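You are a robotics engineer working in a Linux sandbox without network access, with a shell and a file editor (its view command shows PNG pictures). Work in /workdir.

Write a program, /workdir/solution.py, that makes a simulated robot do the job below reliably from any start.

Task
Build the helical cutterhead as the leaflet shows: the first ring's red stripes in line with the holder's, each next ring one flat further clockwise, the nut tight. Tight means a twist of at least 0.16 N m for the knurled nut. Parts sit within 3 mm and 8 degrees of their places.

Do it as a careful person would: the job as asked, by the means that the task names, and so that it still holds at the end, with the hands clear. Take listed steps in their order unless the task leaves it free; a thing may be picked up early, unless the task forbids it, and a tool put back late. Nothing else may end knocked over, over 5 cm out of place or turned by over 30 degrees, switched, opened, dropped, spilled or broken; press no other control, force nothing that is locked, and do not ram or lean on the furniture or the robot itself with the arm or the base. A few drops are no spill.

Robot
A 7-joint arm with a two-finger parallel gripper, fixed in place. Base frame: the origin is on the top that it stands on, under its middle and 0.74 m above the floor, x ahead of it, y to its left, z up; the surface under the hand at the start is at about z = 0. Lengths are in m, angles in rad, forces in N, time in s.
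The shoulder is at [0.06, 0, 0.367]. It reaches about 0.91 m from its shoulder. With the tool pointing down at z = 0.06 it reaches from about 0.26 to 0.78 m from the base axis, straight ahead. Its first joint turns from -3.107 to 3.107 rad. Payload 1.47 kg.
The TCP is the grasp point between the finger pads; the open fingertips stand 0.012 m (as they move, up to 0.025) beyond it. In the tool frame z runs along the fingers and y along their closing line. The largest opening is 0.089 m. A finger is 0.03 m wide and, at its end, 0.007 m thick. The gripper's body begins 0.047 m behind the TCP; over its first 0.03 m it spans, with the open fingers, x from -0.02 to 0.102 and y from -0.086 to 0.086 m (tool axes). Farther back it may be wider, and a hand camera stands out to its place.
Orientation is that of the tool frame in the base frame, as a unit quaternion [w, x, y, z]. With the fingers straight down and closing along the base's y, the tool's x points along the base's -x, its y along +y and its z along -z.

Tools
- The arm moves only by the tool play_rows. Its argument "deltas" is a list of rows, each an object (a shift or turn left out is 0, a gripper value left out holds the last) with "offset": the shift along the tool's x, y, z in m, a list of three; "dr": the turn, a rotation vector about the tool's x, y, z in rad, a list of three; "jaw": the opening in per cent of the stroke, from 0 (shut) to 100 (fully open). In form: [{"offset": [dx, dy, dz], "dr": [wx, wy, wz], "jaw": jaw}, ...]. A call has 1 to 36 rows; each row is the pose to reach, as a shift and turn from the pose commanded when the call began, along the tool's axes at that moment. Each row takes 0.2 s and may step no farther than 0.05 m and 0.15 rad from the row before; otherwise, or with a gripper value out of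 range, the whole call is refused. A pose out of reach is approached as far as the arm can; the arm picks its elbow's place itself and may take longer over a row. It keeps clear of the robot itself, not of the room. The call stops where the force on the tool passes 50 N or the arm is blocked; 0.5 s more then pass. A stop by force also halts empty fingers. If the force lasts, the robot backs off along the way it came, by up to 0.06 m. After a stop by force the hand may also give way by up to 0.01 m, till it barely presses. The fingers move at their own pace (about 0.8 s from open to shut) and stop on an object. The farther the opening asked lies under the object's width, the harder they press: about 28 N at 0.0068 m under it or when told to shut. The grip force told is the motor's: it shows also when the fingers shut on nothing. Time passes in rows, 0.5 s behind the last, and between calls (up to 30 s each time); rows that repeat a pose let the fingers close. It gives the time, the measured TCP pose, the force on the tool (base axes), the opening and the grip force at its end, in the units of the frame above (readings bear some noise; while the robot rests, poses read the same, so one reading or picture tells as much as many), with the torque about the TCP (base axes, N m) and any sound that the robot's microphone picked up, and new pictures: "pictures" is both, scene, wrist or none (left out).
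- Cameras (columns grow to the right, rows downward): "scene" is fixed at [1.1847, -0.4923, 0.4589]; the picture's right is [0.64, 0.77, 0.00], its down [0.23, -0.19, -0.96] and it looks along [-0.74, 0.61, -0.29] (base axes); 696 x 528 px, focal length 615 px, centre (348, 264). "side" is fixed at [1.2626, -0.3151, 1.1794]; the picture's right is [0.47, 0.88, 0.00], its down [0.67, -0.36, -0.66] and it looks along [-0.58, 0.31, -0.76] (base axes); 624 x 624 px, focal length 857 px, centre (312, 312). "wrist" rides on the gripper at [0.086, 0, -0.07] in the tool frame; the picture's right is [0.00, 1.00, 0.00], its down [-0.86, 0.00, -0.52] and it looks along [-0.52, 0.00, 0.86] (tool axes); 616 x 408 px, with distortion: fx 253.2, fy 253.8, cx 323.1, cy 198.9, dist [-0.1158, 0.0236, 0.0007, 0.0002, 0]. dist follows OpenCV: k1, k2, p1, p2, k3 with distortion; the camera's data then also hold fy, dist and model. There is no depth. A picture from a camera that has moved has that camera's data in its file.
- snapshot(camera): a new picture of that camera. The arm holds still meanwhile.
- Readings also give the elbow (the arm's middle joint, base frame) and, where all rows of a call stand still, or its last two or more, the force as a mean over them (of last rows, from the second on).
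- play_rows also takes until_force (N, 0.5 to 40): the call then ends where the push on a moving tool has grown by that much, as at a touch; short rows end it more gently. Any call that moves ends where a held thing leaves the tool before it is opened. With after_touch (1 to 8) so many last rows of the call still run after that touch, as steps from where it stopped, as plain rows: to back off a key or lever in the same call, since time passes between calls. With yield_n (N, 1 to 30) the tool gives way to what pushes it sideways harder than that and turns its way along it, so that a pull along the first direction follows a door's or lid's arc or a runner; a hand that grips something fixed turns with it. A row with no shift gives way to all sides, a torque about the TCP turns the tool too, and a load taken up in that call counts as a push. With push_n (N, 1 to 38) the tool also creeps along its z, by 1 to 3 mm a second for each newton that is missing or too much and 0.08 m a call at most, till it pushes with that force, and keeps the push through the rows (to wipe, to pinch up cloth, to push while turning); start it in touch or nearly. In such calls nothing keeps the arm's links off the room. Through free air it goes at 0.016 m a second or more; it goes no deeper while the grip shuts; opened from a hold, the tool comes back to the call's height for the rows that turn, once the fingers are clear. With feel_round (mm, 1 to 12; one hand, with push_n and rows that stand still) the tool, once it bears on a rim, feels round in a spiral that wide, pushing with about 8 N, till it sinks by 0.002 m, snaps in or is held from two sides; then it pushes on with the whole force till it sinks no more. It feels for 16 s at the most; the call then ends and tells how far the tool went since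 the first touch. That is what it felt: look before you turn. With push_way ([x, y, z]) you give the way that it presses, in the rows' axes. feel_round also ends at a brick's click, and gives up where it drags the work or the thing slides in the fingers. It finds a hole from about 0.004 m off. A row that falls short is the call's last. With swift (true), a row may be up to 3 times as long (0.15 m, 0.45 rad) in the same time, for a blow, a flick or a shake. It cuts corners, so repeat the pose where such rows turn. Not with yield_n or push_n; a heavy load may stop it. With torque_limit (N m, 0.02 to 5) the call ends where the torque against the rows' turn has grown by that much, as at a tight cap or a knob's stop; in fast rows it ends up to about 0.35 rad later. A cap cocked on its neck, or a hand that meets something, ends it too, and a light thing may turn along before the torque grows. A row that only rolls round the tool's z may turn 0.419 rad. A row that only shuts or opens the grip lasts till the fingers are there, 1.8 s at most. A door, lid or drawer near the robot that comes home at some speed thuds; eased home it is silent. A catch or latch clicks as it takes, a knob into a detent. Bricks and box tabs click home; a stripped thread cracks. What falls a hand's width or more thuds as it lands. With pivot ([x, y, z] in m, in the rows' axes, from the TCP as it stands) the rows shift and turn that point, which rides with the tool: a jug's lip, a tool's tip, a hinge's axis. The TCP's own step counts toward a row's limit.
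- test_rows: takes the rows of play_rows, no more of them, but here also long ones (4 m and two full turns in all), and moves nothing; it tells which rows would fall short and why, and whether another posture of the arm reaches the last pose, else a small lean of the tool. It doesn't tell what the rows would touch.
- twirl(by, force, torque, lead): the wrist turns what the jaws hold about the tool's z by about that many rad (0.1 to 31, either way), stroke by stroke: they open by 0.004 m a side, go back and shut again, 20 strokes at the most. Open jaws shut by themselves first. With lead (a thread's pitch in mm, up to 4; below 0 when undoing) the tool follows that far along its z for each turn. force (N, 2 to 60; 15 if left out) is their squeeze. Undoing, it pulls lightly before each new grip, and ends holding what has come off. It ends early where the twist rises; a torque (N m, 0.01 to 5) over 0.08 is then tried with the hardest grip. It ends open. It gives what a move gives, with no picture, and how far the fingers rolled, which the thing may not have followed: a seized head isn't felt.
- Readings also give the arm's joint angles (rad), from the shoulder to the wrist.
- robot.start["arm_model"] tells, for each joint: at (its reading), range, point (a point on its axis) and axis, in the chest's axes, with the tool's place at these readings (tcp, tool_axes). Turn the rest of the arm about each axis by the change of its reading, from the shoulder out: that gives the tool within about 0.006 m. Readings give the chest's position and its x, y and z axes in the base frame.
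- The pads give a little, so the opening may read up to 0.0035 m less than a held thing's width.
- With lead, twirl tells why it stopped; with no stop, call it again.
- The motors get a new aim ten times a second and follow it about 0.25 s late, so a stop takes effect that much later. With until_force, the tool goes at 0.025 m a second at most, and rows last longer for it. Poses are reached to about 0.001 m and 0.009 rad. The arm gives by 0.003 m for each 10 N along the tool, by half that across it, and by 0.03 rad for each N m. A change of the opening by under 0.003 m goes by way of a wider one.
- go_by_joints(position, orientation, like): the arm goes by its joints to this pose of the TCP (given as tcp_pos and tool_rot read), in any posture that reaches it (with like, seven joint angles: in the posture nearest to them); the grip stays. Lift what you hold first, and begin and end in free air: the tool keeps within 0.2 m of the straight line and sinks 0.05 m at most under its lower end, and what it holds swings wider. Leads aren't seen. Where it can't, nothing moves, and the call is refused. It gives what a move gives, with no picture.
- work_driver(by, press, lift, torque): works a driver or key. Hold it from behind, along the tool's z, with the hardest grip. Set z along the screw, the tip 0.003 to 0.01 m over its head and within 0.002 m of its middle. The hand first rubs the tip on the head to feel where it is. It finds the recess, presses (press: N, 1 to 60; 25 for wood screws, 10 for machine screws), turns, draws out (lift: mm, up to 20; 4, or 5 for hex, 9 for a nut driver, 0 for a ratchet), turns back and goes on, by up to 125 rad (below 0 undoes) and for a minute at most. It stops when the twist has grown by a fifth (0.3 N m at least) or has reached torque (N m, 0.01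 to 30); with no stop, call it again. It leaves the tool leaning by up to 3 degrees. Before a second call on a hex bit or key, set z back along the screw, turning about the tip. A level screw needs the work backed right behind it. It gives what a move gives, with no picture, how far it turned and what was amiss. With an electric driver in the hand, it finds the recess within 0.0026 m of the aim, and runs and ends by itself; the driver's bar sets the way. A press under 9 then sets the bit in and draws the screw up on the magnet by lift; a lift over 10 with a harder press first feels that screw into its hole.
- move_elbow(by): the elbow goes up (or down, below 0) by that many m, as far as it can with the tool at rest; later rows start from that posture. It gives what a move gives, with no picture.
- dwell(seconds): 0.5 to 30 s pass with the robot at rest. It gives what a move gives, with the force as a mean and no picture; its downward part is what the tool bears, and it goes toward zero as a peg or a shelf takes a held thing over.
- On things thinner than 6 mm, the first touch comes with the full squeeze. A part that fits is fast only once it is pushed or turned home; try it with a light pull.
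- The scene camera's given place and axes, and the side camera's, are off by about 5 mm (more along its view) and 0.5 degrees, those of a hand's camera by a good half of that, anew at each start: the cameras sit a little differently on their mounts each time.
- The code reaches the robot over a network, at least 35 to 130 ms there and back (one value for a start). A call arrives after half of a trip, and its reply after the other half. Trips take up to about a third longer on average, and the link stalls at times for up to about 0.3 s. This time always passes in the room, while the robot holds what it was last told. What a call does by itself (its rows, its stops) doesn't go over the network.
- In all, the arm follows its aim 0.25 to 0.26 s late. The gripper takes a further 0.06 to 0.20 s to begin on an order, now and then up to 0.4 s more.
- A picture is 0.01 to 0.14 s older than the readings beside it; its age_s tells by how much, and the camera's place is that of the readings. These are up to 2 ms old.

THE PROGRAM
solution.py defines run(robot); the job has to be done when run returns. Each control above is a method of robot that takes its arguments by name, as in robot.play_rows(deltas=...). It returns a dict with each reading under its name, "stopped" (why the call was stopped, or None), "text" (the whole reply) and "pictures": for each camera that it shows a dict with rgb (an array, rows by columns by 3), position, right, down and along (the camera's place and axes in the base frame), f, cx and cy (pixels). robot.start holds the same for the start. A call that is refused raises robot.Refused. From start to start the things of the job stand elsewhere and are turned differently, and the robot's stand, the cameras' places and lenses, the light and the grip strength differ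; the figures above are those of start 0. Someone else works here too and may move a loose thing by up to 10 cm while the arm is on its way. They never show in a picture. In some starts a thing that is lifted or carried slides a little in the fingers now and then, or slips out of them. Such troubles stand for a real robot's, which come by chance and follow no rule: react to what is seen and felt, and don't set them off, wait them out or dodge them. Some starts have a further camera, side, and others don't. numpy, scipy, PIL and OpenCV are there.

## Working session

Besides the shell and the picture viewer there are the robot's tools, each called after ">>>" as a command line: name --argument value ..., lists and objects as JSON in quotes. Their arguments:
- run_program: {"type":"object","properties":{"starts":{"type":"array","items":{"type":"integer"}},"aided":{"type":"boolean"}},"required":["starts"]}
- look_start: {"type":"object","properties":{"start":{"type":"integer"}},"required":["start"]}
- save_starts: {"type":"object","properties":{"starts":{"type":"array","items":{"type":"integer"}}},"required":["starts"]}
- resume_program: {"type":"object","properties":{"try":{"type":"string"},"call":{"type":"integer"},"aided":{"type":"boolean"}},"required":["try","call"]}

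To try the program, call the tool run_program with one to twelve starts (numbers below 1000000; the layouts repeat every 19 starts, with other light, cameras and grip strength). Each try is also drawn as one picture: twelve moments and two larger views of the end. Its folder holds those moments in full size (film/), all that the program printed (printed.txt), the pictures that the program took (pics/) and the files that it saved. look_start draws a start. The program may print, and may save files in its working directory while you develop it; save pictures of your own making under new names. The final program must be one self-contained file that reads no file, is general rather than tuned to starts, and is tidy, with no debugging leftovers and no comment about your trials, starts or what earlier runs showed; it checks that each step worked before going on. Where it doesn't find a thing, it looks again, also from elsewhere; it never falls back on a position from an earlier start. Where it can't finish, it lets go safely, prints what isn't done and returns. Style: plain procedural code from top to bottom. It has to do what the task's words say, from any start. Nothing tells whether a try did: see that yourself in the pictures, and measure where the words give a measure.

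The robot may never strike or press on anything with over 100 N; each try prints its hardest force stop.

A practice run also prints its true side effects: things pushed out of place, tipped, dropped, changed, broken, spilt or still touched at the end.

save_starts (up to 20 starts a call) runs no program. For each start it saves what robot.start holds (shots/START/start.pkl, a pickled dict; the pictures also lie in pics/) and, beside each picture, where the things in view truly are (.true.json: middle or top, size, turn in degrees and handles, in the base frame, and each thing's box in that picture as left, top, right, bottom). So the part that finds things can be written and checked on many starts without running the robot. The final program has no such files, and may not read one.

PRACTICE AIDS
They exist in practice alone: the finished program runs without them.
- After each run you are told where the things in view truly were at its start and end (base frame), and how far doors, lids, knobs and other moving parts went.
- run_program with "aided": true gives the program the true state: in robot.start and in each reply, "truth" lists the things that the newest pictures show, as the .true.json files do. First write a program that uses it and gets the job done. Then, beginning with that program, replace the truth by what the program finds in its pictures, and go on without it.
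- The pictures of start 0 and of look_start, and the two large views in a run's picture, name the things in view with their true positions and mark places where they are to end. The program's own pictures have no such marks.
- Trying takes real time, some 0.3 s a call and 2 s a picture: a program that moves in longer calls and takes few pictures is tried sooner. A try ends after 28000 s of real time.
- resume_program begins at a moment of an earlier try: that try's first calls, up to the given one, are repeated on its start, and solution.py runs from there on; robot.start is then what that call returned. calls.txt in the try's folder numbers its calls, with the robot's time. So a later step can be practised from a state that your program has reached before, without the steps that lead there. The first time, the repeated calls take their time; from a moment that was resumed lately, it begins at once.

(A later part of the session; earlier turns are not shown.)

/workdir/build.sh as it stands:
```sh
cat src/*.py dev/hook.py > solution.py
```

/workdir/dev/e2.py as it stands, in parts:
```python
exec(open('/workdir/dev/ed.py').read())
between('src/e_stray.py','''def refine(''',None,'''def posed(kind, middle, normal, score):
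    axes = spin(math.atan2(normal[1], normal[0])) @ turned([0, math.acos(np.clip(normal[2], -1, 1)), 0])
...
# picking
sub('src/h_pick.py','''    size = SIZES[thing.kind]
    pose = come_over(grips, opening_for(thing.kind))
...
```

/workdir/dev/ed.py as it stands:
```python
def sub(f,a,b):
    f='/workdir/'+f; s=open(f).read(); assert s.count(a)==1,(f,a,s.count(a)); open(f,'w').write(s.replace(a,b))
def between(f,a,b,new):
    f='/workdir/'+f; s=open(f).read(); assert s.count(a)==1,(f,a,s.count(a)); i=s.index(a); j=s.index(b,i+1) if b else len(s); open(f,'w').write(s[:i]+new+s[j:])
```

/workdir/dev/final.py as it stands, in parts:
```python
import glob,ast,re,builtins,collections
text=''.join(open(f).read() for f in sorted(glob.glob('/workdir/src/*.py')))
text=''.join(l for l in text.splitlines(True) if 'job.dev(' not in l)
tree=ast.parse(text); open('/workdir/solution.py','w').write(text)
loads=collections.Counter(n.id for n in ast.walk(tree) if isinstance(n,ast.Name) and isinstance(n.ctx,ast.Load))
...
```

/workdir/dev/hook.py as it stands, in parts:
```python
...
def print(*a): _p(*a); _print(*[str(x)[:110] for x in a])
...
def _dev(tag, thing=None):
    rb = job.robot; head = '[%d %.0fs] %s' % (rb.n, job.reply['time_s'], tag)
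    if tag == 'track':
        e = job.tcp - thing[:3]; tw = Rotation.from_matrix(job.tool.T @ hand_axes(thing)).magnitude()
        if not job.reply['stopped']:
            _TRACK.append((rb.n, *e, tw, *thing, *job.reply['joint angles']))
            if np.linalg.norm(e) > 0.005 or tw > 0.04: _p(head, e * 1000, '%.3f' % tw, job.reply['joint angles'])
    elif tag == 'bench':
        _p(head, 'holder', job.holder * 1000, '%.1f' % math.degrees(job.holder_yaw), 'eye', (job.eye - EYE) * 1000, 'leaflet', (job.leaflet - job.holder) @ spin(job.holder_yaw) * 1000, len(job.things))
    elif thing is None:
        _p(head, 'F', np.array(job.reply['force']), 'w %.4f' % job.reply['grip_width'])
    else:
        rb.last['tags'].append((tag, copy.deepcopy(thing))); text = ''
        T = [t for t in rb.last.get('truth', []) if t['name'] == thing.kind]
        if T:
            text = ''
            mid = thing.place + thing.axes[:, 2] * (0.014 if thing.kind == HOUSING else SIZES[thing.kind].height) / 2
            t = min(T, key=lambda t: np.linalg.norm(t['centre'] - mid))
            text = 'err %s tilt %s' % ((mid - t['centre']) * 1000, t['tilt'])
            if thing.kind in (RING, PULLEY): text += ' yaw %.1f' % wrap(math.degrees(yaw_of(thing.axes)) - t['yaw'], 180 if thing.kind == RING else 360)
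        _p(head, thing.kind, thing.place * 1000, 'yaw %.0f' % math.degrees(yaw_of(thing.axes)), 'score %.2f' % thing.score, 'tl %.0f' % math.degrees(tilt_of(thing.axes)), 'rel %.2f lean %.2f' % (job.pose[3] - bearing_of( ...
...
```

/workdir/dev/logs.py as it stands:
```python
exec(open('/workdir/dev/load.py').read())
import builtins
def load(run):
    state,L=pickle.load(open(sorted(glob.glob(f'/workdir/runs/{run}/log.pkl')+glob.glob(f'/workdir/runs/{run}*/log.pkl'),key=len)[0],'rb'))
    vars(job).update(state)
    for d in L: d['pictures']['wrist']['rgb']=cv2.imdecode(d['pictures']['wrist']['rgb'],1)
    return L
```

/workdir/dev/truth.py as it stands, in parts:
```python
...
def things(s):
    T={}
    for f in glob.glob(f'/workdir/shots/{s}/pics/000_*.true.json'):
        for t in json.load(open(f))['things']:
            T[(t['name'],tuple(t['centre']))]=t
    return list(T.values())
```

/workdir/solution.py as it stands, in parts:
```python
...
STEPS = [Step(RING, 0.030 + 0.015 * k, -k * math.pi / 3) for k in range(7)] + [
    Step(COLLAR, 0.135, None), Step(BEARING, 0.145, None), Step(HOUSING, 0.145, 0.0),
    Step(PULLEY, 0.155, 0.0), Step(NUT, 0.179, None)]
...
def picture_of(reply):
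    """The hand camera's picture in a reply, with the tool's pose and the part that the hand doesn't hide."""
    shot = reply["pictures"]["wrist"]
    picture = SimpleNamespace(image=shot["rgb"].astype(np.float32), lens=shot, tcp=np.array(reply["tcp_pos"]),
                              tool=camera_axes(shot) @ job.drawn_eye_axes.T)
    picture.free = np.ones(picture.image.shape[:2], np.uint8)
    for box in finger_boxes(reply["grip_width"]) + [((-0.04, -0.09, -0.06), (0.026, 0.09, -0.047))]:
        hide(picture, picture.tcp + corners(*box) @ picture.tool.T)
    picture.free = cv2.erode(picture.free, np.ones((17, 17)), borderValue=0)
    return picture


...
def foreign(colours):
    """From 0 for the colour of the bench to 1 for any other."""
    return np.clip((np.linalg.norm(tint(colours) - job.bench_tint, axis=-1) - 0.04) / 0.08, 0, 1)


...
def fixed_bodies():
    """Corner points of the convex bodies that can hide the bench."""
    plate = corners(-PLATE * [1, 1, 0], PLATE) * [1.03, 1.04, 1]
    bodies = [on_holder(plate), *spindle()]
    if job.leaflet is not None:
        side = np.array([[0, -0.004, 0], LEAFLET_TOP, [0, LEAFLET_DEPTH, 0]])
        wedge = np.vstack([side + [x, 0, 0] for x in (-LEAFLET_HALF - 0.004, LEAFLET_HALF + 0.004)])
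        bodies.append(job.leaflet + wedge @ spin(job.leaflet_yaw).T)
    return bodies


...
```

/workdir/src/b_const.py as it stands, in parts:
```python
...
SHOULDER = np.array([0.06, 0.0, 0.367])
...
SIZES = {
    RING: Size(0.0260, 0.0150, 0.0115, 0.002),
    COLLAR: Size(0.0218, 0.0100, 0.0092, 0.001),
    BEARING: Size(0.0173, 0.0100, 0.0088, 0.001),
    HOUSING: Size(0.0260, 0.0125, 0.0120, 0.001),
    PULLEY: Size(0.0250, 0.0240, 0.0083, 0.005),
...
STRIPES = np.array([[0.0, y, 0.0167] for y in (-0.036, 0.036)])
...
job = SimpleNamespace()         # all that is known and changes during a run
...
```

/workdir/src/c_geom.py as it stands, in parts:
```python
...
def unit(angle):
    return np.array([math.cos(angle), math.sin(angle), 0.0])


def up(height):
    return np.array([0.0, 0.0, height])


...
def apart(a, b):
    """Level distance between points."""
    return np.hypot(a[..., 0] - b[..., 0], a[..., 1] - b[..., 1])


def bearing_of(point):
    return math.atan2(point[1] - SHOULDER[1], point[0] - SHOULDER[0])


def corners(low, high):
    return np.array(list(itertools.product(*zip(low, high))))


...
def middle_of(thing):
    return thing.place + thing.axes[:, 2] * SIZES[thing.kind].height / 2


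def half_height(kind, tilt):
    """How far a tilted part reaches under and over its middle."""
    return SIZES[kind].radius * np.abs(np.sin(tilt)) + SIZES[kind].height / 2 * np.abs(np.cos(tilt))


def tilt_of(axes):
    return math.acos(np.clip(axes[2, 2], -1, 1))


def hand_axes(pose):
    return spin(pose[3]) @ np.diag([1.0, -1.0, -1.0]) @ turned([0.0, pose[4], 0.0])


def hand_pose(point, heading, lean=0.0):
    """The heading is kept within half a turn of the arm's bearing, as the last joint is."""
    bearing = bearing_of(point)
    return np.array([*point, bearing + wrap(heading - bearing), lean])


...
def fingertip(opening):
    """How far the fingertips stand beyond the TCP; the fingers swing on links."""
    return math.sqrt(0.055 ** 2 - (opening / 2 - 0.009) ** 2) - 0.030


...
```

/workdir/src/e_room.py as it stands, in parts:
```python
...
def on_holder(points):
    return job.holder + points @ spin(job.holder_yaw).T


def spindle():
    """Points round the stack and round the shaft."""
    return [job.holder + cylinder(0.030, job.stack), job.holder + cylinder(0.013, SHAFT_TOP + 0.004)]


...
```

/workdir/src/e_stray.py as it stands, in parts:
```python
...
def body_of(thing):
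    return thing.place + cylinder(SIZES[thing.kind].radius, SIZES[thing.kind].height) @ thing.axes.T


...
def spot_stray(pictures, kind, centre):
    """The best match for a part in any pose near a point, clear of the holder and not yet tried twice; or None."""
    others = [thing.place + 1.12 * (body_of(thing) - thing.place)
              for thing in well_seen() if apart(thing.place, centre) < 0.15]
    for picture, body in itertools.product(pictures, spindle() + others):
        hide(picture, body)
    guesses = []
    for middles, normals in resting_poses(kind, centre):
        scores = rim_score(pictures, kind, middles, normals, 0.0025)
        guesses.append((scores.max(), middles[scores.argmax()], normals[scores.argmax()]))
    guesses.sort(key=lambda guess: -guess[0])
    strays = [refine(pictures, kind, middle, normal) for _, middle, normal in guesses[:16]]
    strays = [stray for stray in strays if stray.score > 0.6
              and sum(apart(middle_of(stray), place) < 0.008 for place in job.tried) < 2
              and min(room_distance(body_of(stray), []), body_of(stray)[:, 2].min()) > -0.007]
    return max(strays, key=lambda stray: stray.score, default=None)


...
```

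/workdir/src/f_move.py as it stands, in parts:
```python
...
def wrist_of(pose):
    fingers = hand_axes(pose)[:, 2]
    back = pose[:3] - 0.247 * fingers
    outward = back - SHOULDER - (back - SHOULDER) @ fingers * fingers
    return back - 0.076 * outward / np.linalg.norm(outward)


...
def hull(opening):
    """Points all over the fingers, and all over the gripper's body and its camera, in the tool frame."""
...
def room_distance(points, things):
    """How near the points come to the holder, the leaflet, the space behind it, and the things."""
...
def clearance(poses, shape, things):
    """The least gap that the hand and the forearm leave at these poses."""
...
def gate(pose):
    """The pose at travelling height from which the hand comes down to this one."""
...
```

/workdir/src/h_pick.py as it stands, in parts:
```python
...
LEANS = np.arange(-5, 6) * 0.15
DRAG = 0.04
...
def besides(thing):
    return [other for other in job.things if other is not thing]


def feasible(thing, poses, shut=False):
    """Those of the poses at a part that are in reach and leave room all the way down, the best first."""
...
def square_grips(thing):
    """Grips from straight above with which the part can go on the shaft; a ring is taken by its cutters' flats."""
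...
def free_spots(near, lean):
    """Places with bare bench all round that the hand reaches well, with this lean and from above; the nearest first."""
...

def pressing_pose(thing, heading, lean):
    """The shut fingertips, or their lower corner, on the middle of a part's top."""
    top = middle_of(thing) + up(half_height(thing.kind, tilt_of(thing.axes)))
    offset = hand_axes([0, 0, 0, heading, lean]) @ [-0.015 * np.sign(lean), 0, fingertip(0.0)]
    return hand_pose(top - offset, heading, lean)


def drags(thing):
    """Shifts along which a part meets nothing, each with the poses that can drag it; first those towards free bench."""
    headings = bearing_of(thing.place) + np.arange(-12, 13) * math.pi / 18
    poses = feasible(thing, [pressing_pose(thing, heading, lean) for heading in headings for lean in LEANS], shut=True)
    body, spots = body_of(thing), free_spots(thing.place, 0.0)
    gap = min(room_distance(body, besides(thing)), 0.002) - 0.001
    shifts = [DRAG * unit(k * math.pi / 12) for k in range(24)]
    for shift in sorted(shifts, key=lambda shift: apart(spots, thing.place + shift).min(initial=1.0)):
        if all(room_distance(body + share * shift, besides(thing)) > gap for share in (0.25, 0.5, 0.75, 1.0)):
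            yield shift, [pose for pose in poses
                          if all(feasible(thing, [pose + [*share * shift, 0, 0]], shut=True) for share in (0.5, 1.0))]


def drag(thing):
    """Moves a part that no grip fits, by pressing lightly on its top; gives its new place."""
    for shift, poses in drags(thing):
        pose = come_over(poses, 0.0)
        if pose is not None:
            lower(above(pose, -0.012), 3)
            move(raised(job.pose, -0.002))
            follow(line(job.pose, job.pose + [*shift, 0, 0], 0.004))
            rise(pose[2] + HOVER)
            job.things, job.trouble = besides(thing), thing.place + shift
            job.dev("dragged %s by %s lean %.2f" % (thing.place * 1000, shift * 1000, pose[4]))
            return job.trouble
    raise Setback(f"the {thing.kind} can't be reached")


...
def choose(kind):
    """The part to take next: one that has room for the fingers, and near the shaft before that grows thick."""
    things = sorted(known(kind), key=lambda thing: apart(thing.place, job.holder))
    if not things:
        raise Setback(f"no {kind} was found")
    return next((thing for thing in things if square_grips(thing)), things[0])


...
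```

```bash
cd /workdir && python3 - <<'E'
import sys; sys.path.insert(0,'dev')
from ed import sub, between
sub('src/e_stray.py','''    for picture, body in itertools.product(pictures, spindle() + others):
''','''    stripes = [on_holder(stripe + corners((-0.005, -0.01, 0), (0.005, 0.01, 0))) for stripe in STRIPES]
    for picture, body in itertools.product(pictures, spindle() + stripes + others):
'''.replace('on_holder(stripe + ','on_holder(mark + ').replace('for stripe in STRIPES','for mark in STRIPES'))
between('src/h_pick.py','def pressing_pose(','def drag(thing)','''def pressing_pose(thing, heading, lean):
    """The shut fingertips, or their lower corner, on the middle of a part's top."""
    top = middle_of(thing) + up(half_height(thing.kind, tilt_of(thing.axes)))
    offset = hand_axes([0, 0, 0, heading, lean]) @ [-0.015 * np.sign(lean), 0, fingertip(0.0)]
    return hand_pose(top - offset, heading, lean)


def pressing_poses(thing):
    """Poses that press on a part's middle or, if none of these has room, near its rim."""
    headings = bearing_of(thing.place) + np.arange(-12, 13) * math.pi / 18
    poses = [pressing_pose(thing, heading, lean) for heading in headings for lean in LEANS]
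    rim = [0.7 * SIZES[thing.kind].radius * unit(k * math.pi / 4) for k in range(8)]
    return (feasible(thing, poses, shut=True)
            or feasible(thing, [pose + [*offset, 0, 0] for pose in poses for offset in rim], shut=True))


def drags(thing):
    """Shifts along which a part meets nothing, each with the poses that can drag it; first those towards free bench."""
    poses, body, spots = pressing_poses(thing), body_of(thing), free_spots(thing.place, 0.0)
    gap = min(room_distance(body, besides(thing)), 0.002) - 0.001
    shifts = [DRAG * unit(k * math.pi / 12) for k in range(24)]
    for shift in sorted(shifts, key=lambda shift: apart(spots, thing.place + shift).min(initial=1.0)):
        if all(room_distance(body + share * shift, besides(thing)) > gap for share in (0.25, 0.5, 0.75, 1.0)):
            yield shift, [pose for pose in poses
                          if all(feasible(thing, [pose + [*share * shift, 0, 0]], shut=True) for share in (0.5, 1.0))]


''')
sub('src/h_pick.py','''    return next((thing for thing in things if square_grips(thing)), things[0])''',
'''    return next((thing for grips in (square_grips, leaning_grips) for thing in things if grips(thing)), things[0])''')
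E
cat > dev/t40.py <<'E'
exec(open('/workdir/dev/logs.py').read())
np.set_printoptions(precision=3, suppress=True, linewidth=200)
L=load('031_start71')
th=[t for t in job.things if abs(t.place[0]-0.826)<0.01][0]
t0=time.time(); P=pressing_poses(th); print(len(P),time.time()-t0)
for p in P[:12]: print(p,'rel %.2f'%(p[3]-bearing_of(p)),'gap %.4f'%clearance([p],hull(0.0),[]),'wrist %.3f'%np.linalg.norm(wrist_of(p)-SHOULDER),gate(p))
for sh,ps in drags(th): print(sh,len(ps))
E
python3 dev/t40.py; sed -n 150,158p runs/031_start71/calls.txt
```

```text
9 0.35944366455078125
[ 0.841 -0.018  0.044 -0.736  0.45 ] rel -0.71 gap 0.0027 wrist 0.643 [ 0.811 -0.018  0.32  -0.736  0.45 ]
[ 0.838 -0.015  0.044 -0.911  0.6  ] rel -0.89 gap 0.0073 wrist 0.641 [ 0.818 -0.015  0.32  -0.911  0.6  ]
[ 0.835 -0.012  0.043 -0.911  0.75 ] rel -0.90 gap 0.0084 wrist 0.631 [ 0.835 -0.012  0.32  -0.911  0.75 ]
[ 0.838 -0.015  0.044 -0.736  0.6  ] rel -0.72 gap 0.0025 wrist 0.625 [ 0.838 -0.015  0.32  -0.736  0.6  ]
[ 0.843 -0.028  0.044 -0.911  0.6  ] rel -0.87 gap 0.0024 wrist 0.645 [ 0.823 -0.027  0.32  -0.911  0.6  ]
[ 0.823 -0.006  0.043 -1.085  0.75 ] rel -1.08 gap 0.0070 wrist 0.643 [ 0.803 -0.006  0.32  -1.085  0.75 ]
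[ 0.841 -0.025  0.043 -0.911  0.75 ] rel -0.88 gap 0.0035 wrist 0.635 [ 0.841 -0.025  0.32  -0.911  0.75 ]
[ 0.823 -0.007  0.043 -0.911  0.75 ] rel -0.90 gap 0.0026 wrist 0.620 [ 0.823 -0.007  0.32  -0.911  0.75 ]
[ 0.823 -0.006  0.043  2.056 -0.75 ] rel 2.06 gap 0.0039 wrist 0.643 [ 0.803 -0.006  0.32   2.056 -0.75 ]
[-0.028  0.028  0.   ] 8
[-0.02   0.035  0.   ] 9
[-0.01   0.039  0.   ] 9
[0.   0.04 0.  ] 5
[0.01  0.039 0.   ] 2
[0.02  0.035 0.   ] 1
[0.028 0.028 0.   ] 0
[ 0.02  -0.035  0.   ] 0
[0.035 0.02  0.   ] 0
[ 0.028 -0.028  0.   ] 1
[0.039 0.01  0.   ] 0
[ 0.035 -0.02   0.   ] 0
[0.04 0.   0.  ] 0
[ 0.039 -0.01   0.   ] 0
150 250.8 s play_rows
151 251.7 s play_rows
152 254.6 s play_rows
153 255.4 s play_rows
154 257.0 s play_rows
155 257.8 s play_rows
156 258.4 s test_rows
157 259.2 s play_rows
158 259.9 s play_rows
```

```bash
cd /workdir && cat > dev/mkresume.py <<'E'
# usage: mkresume.py RUN firststep laststep : experiment that goes on from a resumed moment with the logged knowledge
import sys,pickle,base64,zlib,glob
st=pickle.load(open(f'/workdir/runs/{sys.argv[1]}/log.pkl','rb'))[0]
keep={k:st[k] for k in ('holder','holder_yaw','leaflet','leaflet_yaw','eye','eye_axes','drawn_eye_axes','bench_tint','things','bare','mapped')}
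blob=base64.b64encode(zlib.compress(pickle.dumps(keep))).decode()
src=''.join(open(f).read() for f in sorted(glob.glob('/workdir/src/*.py')))+open('/workdir/dev/hook.py').read()
src+=f'''
import base64, zlib
_ALL = list(STEPS); _mount = mount
def measure_bench():
    vars(job).update(pickle.loads(zlib.decompress(base64.b64decode({blob!r}))))
def mount(step):
    if {sys.argv[2]} <= [s is step for s in STEPS].index(True) <= {sys.argv[3]}: _mount(step)
'''
open('/workdir/solution.py','w').write(src)
E
python3 dev/mkresume.py 031_start71 5 6 && python3 -c "import ast;ast.parse(open('solution.py').read())" && grep -c "def pressing_poses" solution.py
```

```text
1
```

>>> resume_program --try "031_start71" --call 155

```text
start 71: the program ran to its end; ended at 415 s after 96 calls; force stops 0; side effects: none; picture: runs/032_start71/film.png
truly, at the start (base frame, m): cutter ring middle [0.468, 0.146, 0.008], turned -62.0 degrees; cutter ring middle [0.486, 0.266, 0.008], turned -34.0 degrees; cutter ring middle [0.747, 0.27, 0.008], turned 0.0 degrees; cutter ring middle [0.617, -0.015, 0.008], turned -103.0 degrees; cutter ring middle [0.677, 0.171, 0.008], turned -127.0 degrees; cutter ring middle [0.818, 0.053, 0.008], turned 43.0 degrees; cutter ring middle [0.712, 0.091, 0.008], turned 92.0 degrees; end collar middle [0.27, 0.037, 0.005], turned 109.0 degrees; ball bearing middle [0.334, 0.143, 0.005], turned -76.0 degrees; bearing housing middle [0.258, -0.264, 0.007], turned -111.0 degrees; drive pulley middle [0.352, -0.008, 0.012], turned -85.0 degrees; knurled nut middle [0.346, -0.143, 0.007], turned -145.0 degrees
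truly, at the end (base frame, m): cutter ring middle [0.502, 0.021, 0.053], turned -15.0 degrees; cutter ring middle [0.502, 0.021, 0.098], turned -16.0 degrees; cutter ring middle [0.502, 0.021, 0.113], turned -75.0 degrees; cutter ring middle [0.502, 0.021, 0.038], turned -135.0 degrees; cutter ring middle [0.502, 0.021, 0.083], turned -135.0 degrees; cutter ring middle [0.502, 0.021, 0.128], turned 45.0 degrees; cutter ring middle [0.502, 0.021, 0.068], turned 105.0 degrees; end collar middle [0.27, 0.037, 0.005], turned 109.0 degrees; ball bearing middle [0.334, 0.143, 0.005], turned -76.0 degrees; bearing housing middle [0.258, -0.264, 0.007], turned -111.0 degrees; drive pulley middle [0.352, -0.008, 0.012], turned -85.0 degrees; knurled nut middle [0.346, -0.143, 0.007], turned -145.0 degrees; leaflet middle [0.646, -0.205, 0.133], turned -137.0 degrees
The cutterhead is built.
real 93 s, cpu 4 s, robot 415 s, calls 96
```

```bash
cd /workdir && cut -c1-240 runs/032_start71/dev.txt; echo; grep -v "elbow\|out of reach\|track" runs/031_start64/dev.txt | grep -B3 -A4 "Setback" | cut -c1-170 | head -70
```

```text
[0 258s] bench holder [502.2  21.1   0.5] 225.0 eye [-2.   2.5 -2.2] leaflet [ 54.9 169.2  -0.2] 7
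[3 262s] hover cutter ring [746.7 270.    0.5] yaw 180 score 1.00 tl 0 rel -0.00 lean 0.46 
[7 269s] pre cutter ring [746.7 270.    0.5] yaw 180 score 1.00 tl 0 rel 0.00 lean 0.15 
[11 274s] grip cutter ring [746.4 270.7   0.5] yaw 180 score 0.99 tl 0 rel -0.00 lean 0.15 
[20 289s] hover cutter ring [630.8 240.4   0.5] yaw -178 score 1.00 tl 0 rel -0.00 lean 0.26 
[24 294s] pre cutter ring [630.6 240.9   0.5] yaw -178 score 1.00 tl 0 rel -0.37 lean 0.00 
[28 300s] grip cutter ring [630.3 241.2   0.5] yaw -178 score 0.98 tl 0 rel -0.37 lean 0.00 
[33 308s] held cutter ring [505.5  21.4 214.1] yaw 105 score 0.94 tl 0 rel -1.36 lean 0.00 
[38 317s] press 0.0027 push [-6.   2.9 11.3] F [-3.   3.7  1.5] w 0.0519
[40 318s] down 0.0209 -0.0007 F [ 1.7  0.1 -1.2] w 0.0519
[44 322s] seat cutter ring [502.2  21.1 105.7] yaw -75 score 0.97 tl 0 rel -1.36 lean 0.00 
[46 327s] hover cutter ring [826.  -29.    0.5] yaw -139 score 0.97 tl 0 rel 0.00 lean 0.54 
[53 340s] dragged [826.  -29.    0.5] by [-28.3  28.3   0. ] lean 0.45 F [ 1.  -0.1 -0.3] w 0.0000
[55 345s] hover cutter ring [802.   -2.3   0.5] yaw -135 score 1.00 tl 0 rel 0.00 lean 0.46 
[62 360s] dragged [802.   -2.3   0.5] by [-28.3  28.3   0. ] lean 0.30 F [0.4 0.6 0.1] w 0.0000
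[64 364s] hover cutter ring [775.3  24.2   0.5] yaw -133 score 1.00 tl 0 rel 0.00 lean 0.40 
[71 378s] dragged [775.3  24.2   0.5] by [-34.6  20.    0. ] lean 0.00 F [-0.3  0.1  0.3] w 0.0001
[73 383s] hover cutter ring [748.   40.8   0.5] yaw -133 score 1.00 tl 0 rel 0.00 lean 0.32 
[77 388s] pre cutter ring [747.6  40.6   0.5] yaw -132 score 0.99 tl 0 rel 0.76 lean 0.00 
[81 394s] grip cutter ring [747.7  40.5   0.5] yaw -133 score 0.94 tl 0 rel 0.77 lean 0.00 
[86 401s] held cutter ring [500.8  23.4 217.7] yaw -135 score 0.88 tl 0 rel 0.74 lean 0.00 
[89 407s] down 0.0054 0.0000 F [-0.5  0.1  2.4] w 0.0520
[93 412s] seat cutter ring [502.2  21.1 120.9] yaw -135 score 0.94 tl 0 rel 0.74 lean 0.00 
The cutterhead is built.
real 93 s, cpu 4 s, robot 415 s, calls 96

[57 113s] pre cutter ring [343.9 235.7   0.5] yaw -95 score 1.00 tl 0 rel 0.79 lean 0.00 
[61 119s] grip cutter ring [343.5 236.1   0.5] yaw -95 score 0.99 tl 0 rel 0.78 lean 0.00 
   [62 121s] play_rows: stopped in row 2: the held thing left the tool; the commanded pose is now the measured one
Setback: stopped in row 2: the held thing left the tool; the commanded pose is now the measured one.
[62 121s] setback F [ 0.   0.1 -0.3] w 0.0000
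[71 132s] hover cutter ring [339.5 236.    0.5] yaw -96 score 1.00 tl 0 rel 0.00 lean 0.26 
[75 138s] pre cutter ring [339.8 235.6   0.5] yaw -96 score 1.00 tl 0 rel 0.77 lean 0.00 
[79 144s] grip cutter ring [339.7 235.8   0.5] yaw -96 score 0.99 tl 0 rel 0.77 lean 0.00 
--
[100 175s] pre cutter ring [369.1  60.5   0.5] yaw -117 score 0.98 tl 0 rel -0.67 lean 0.00 
[104 180s] grip cutter ring [369.1  61.    0.5] yaw -117 score 0.90 tl 0 rel -0.66 lean 0.00 
   [106 182s] play_rows: stopped in row 3: the held thing left the tool; the commanded pose is now the measured one
Setback: stopped in row 3: the held thing left the tool; the commanded pose is now the measured one.
[106 182s] setback F [-0.7 -0.7 -0.7] w 0.0000
[117 194s] hover cutter ring [368.6  61.5   0.5] yaw -117 score 1.00 tl 0 rel 0.00 lean 0.22 
[122 201s] pre cutter ring [369.3  60.9   0.5] yaw -117 score 0.98 tl 0 rel -0.67 lean 0.00 
[126 206s] grip cutter ring [368.8  60.9   0.5] yaw -117 score 0.90 tl 0 rel -0.67 lean 0.00 
   [128 209s] play_rows: stopped in row 8: the held thing left the tool; the commanded pose is now the measured one
   [128] text: heard: thud [-0.037, -0.541, 0.216, 2.601, 0.126, 1.061, 0.555]
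Setback: stopped in row 8: the held thing left the tool; the commanded pose is now the measured one.
[128 209s] setback F [-0.6 -0.6 -0.2] w 0.0000
[139 220s] hover cutter ring [368.4  60.9   0.5] yaw -117 score 1.00 tl 0 rel -0.00 lean 0.22 
[144 226s] pre cutter ring [368.7  60.6   0.5] yaw -117 score 0.98 tl 0 rel -0.67 lean 0.00 
[148 231s] grip cutter ring [368.4  60.8   0.5] yaw -117 score 0.89 tl 0 rel -0.66 lean 0.00 
--
[188 289s] hover cutter ring [243.5 284.1   0.5] yaw 179 score 1.00 tl 0 rel 0.00 lean 0.26 
[192 295s] pre cutter ring [243.5 284.1   0.5] yaw 179 score 1.00 tl 0 rel 0.55 lean 0.00 
[196 300s] grip cutter ring [245.8 280.1   0.5] yaw 177 score 0.57 tl 0 rel 0.55 lean 0.00 
Setback: the fingers didn't close on the cutter ring.
[196 300s] setback F [ 0.3 -0.1 -0.4] w 0.0000
[205 310s] hover cutter ring [229.2 191.2   0.5] yaw 173 score 1.00 tl 0 rel 0.00 lean 0.08 
[210 318s] pre cutter ring [229.  191.    0.5] yaw 173 score 0.99 tl 0 rel -0.97 lean 0.00 
[214 323s] grip cutter ring [229.1 191.3   0.5] yaw 173 score 0.93 tl 0 rel -0.97 lean 0.00 
--
[255 388s] pre cutter ring [166.7 199.5   0.5] yaw 123 score 0.95 tl 0 rel -0.80 lean -0.45 
[259 394s] grip cutter ring [166.4 199.1   0.5] yaw 123 score 0.87 tl 0 rel -0.85 lean -0.45 
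   [261 396s] play_rows: stopped in row 4: the held thing left the tool; the commanded pose is now the measured one
Setback: stopped in row 4: the held thing left the tool; the commanded pose is now the measured one.
[261 396s] setback F [-1.4 -1.2 -0.1] w 0.0003
[270 406s] hover cutter ring [187.5 208.4   0.5] yaw 125 score 1.00 tl 0 rel 0.00 lean 0.05 
[274 413s] pre cutter ring [187.6 207.6   0.5] yaw 126 score 0.97 tl 0 rel -1.00 lean -0.30 
[278 418s] grip cutter ring [186.9 207.7   0.5] yaw 126 score 0.87 tl 0 rel -1.03 lean -0.30 
--
[314 476s] pre end collar [713.4 125.5   0.5] yaw 0 score 0.91 tl 0 rel -0.02 lean 0.00 
[318 481s] grip end collar [713.3 125.2   0.5] yaw 0 score 0.89 tl 0 rel -0.02 lean 0.00 
   [320 483s] play_rows: stopped in row 3: the held thing left the tool; the commanded pose is now the measured one
Setback: stopped in row 3: the held thing left the tool; the commanded pose is now the measured one.
[320 483s] setback F [0.9 0.9 1.6] w 0.0000
[328 493s] hover end collar [712.7 124.1   0.5] yaw 0 score 0.91 tl 0 rel -0.00 lean 0.27 
[332 499s] pre end collar [713.3 124.1   0.5] yaw 0 score 0.92 tl 0 rel -0.01 lean 0.00 
[336 504s] grip end collar [713.  123.4   0.5] yaw 0 score 0.92 tl 0 rel -0.01 lean 0.00 
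--
[380 563s] pre bearing housing [653.3 332.9   0.5] yaw 15 score 0.92 tl 0 rel -0.08 lean 0.00 
[384 568s] grip bearing housing [653.1 332.8   0.5] yaw 14 score 0.91 tl 0 rel -0.08 lean 0.00 
   [386 570s] play_rows: stopped in row 3: the held thing left the tool; the commanded pose is now the measured one
Setback: stopped in row 3: the held thing left the tool; the commanded pose is now the measured one.
[386 570s] setback F [0.8 0.4 3.4] w 0.0000
[394 579s] hover bearing housing [654.3 328.8   0.5] yaw 13 score 0.91 tl 0 rel 0.00 lean 0.31 
[398 586s] pre bearing housing [654.1 328.4   0.5] yaw 13 score 0.92 tl 0 rel 0.07 lean 0.00 
[402 591s] grip bearing housing [653.7 328.2   0.5] yaw 11 score 0.90 tl 0 rel 0.07 lean 0.00 
```

```bash
cd /workdir && python3 dev/final.py && cp solution.py dev/clean_v3.py && wc -l solution.py && sh build.sh && python3 -c "import ast;ast.parse(open('solution.py').read())" && grep -c "pressing_poses\|stripes + others" solution.py && tail -1 solution.py | cut -c1-80
```

```text
job attrs one-sided {}
1484 lines; longest 120 ; triple blanks 0 ; words []
1484 solution.py
3
    pickle.dump((state, _LOG), open('log.pkl', 'wb')); open('dev.txt', 'w').writ
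```

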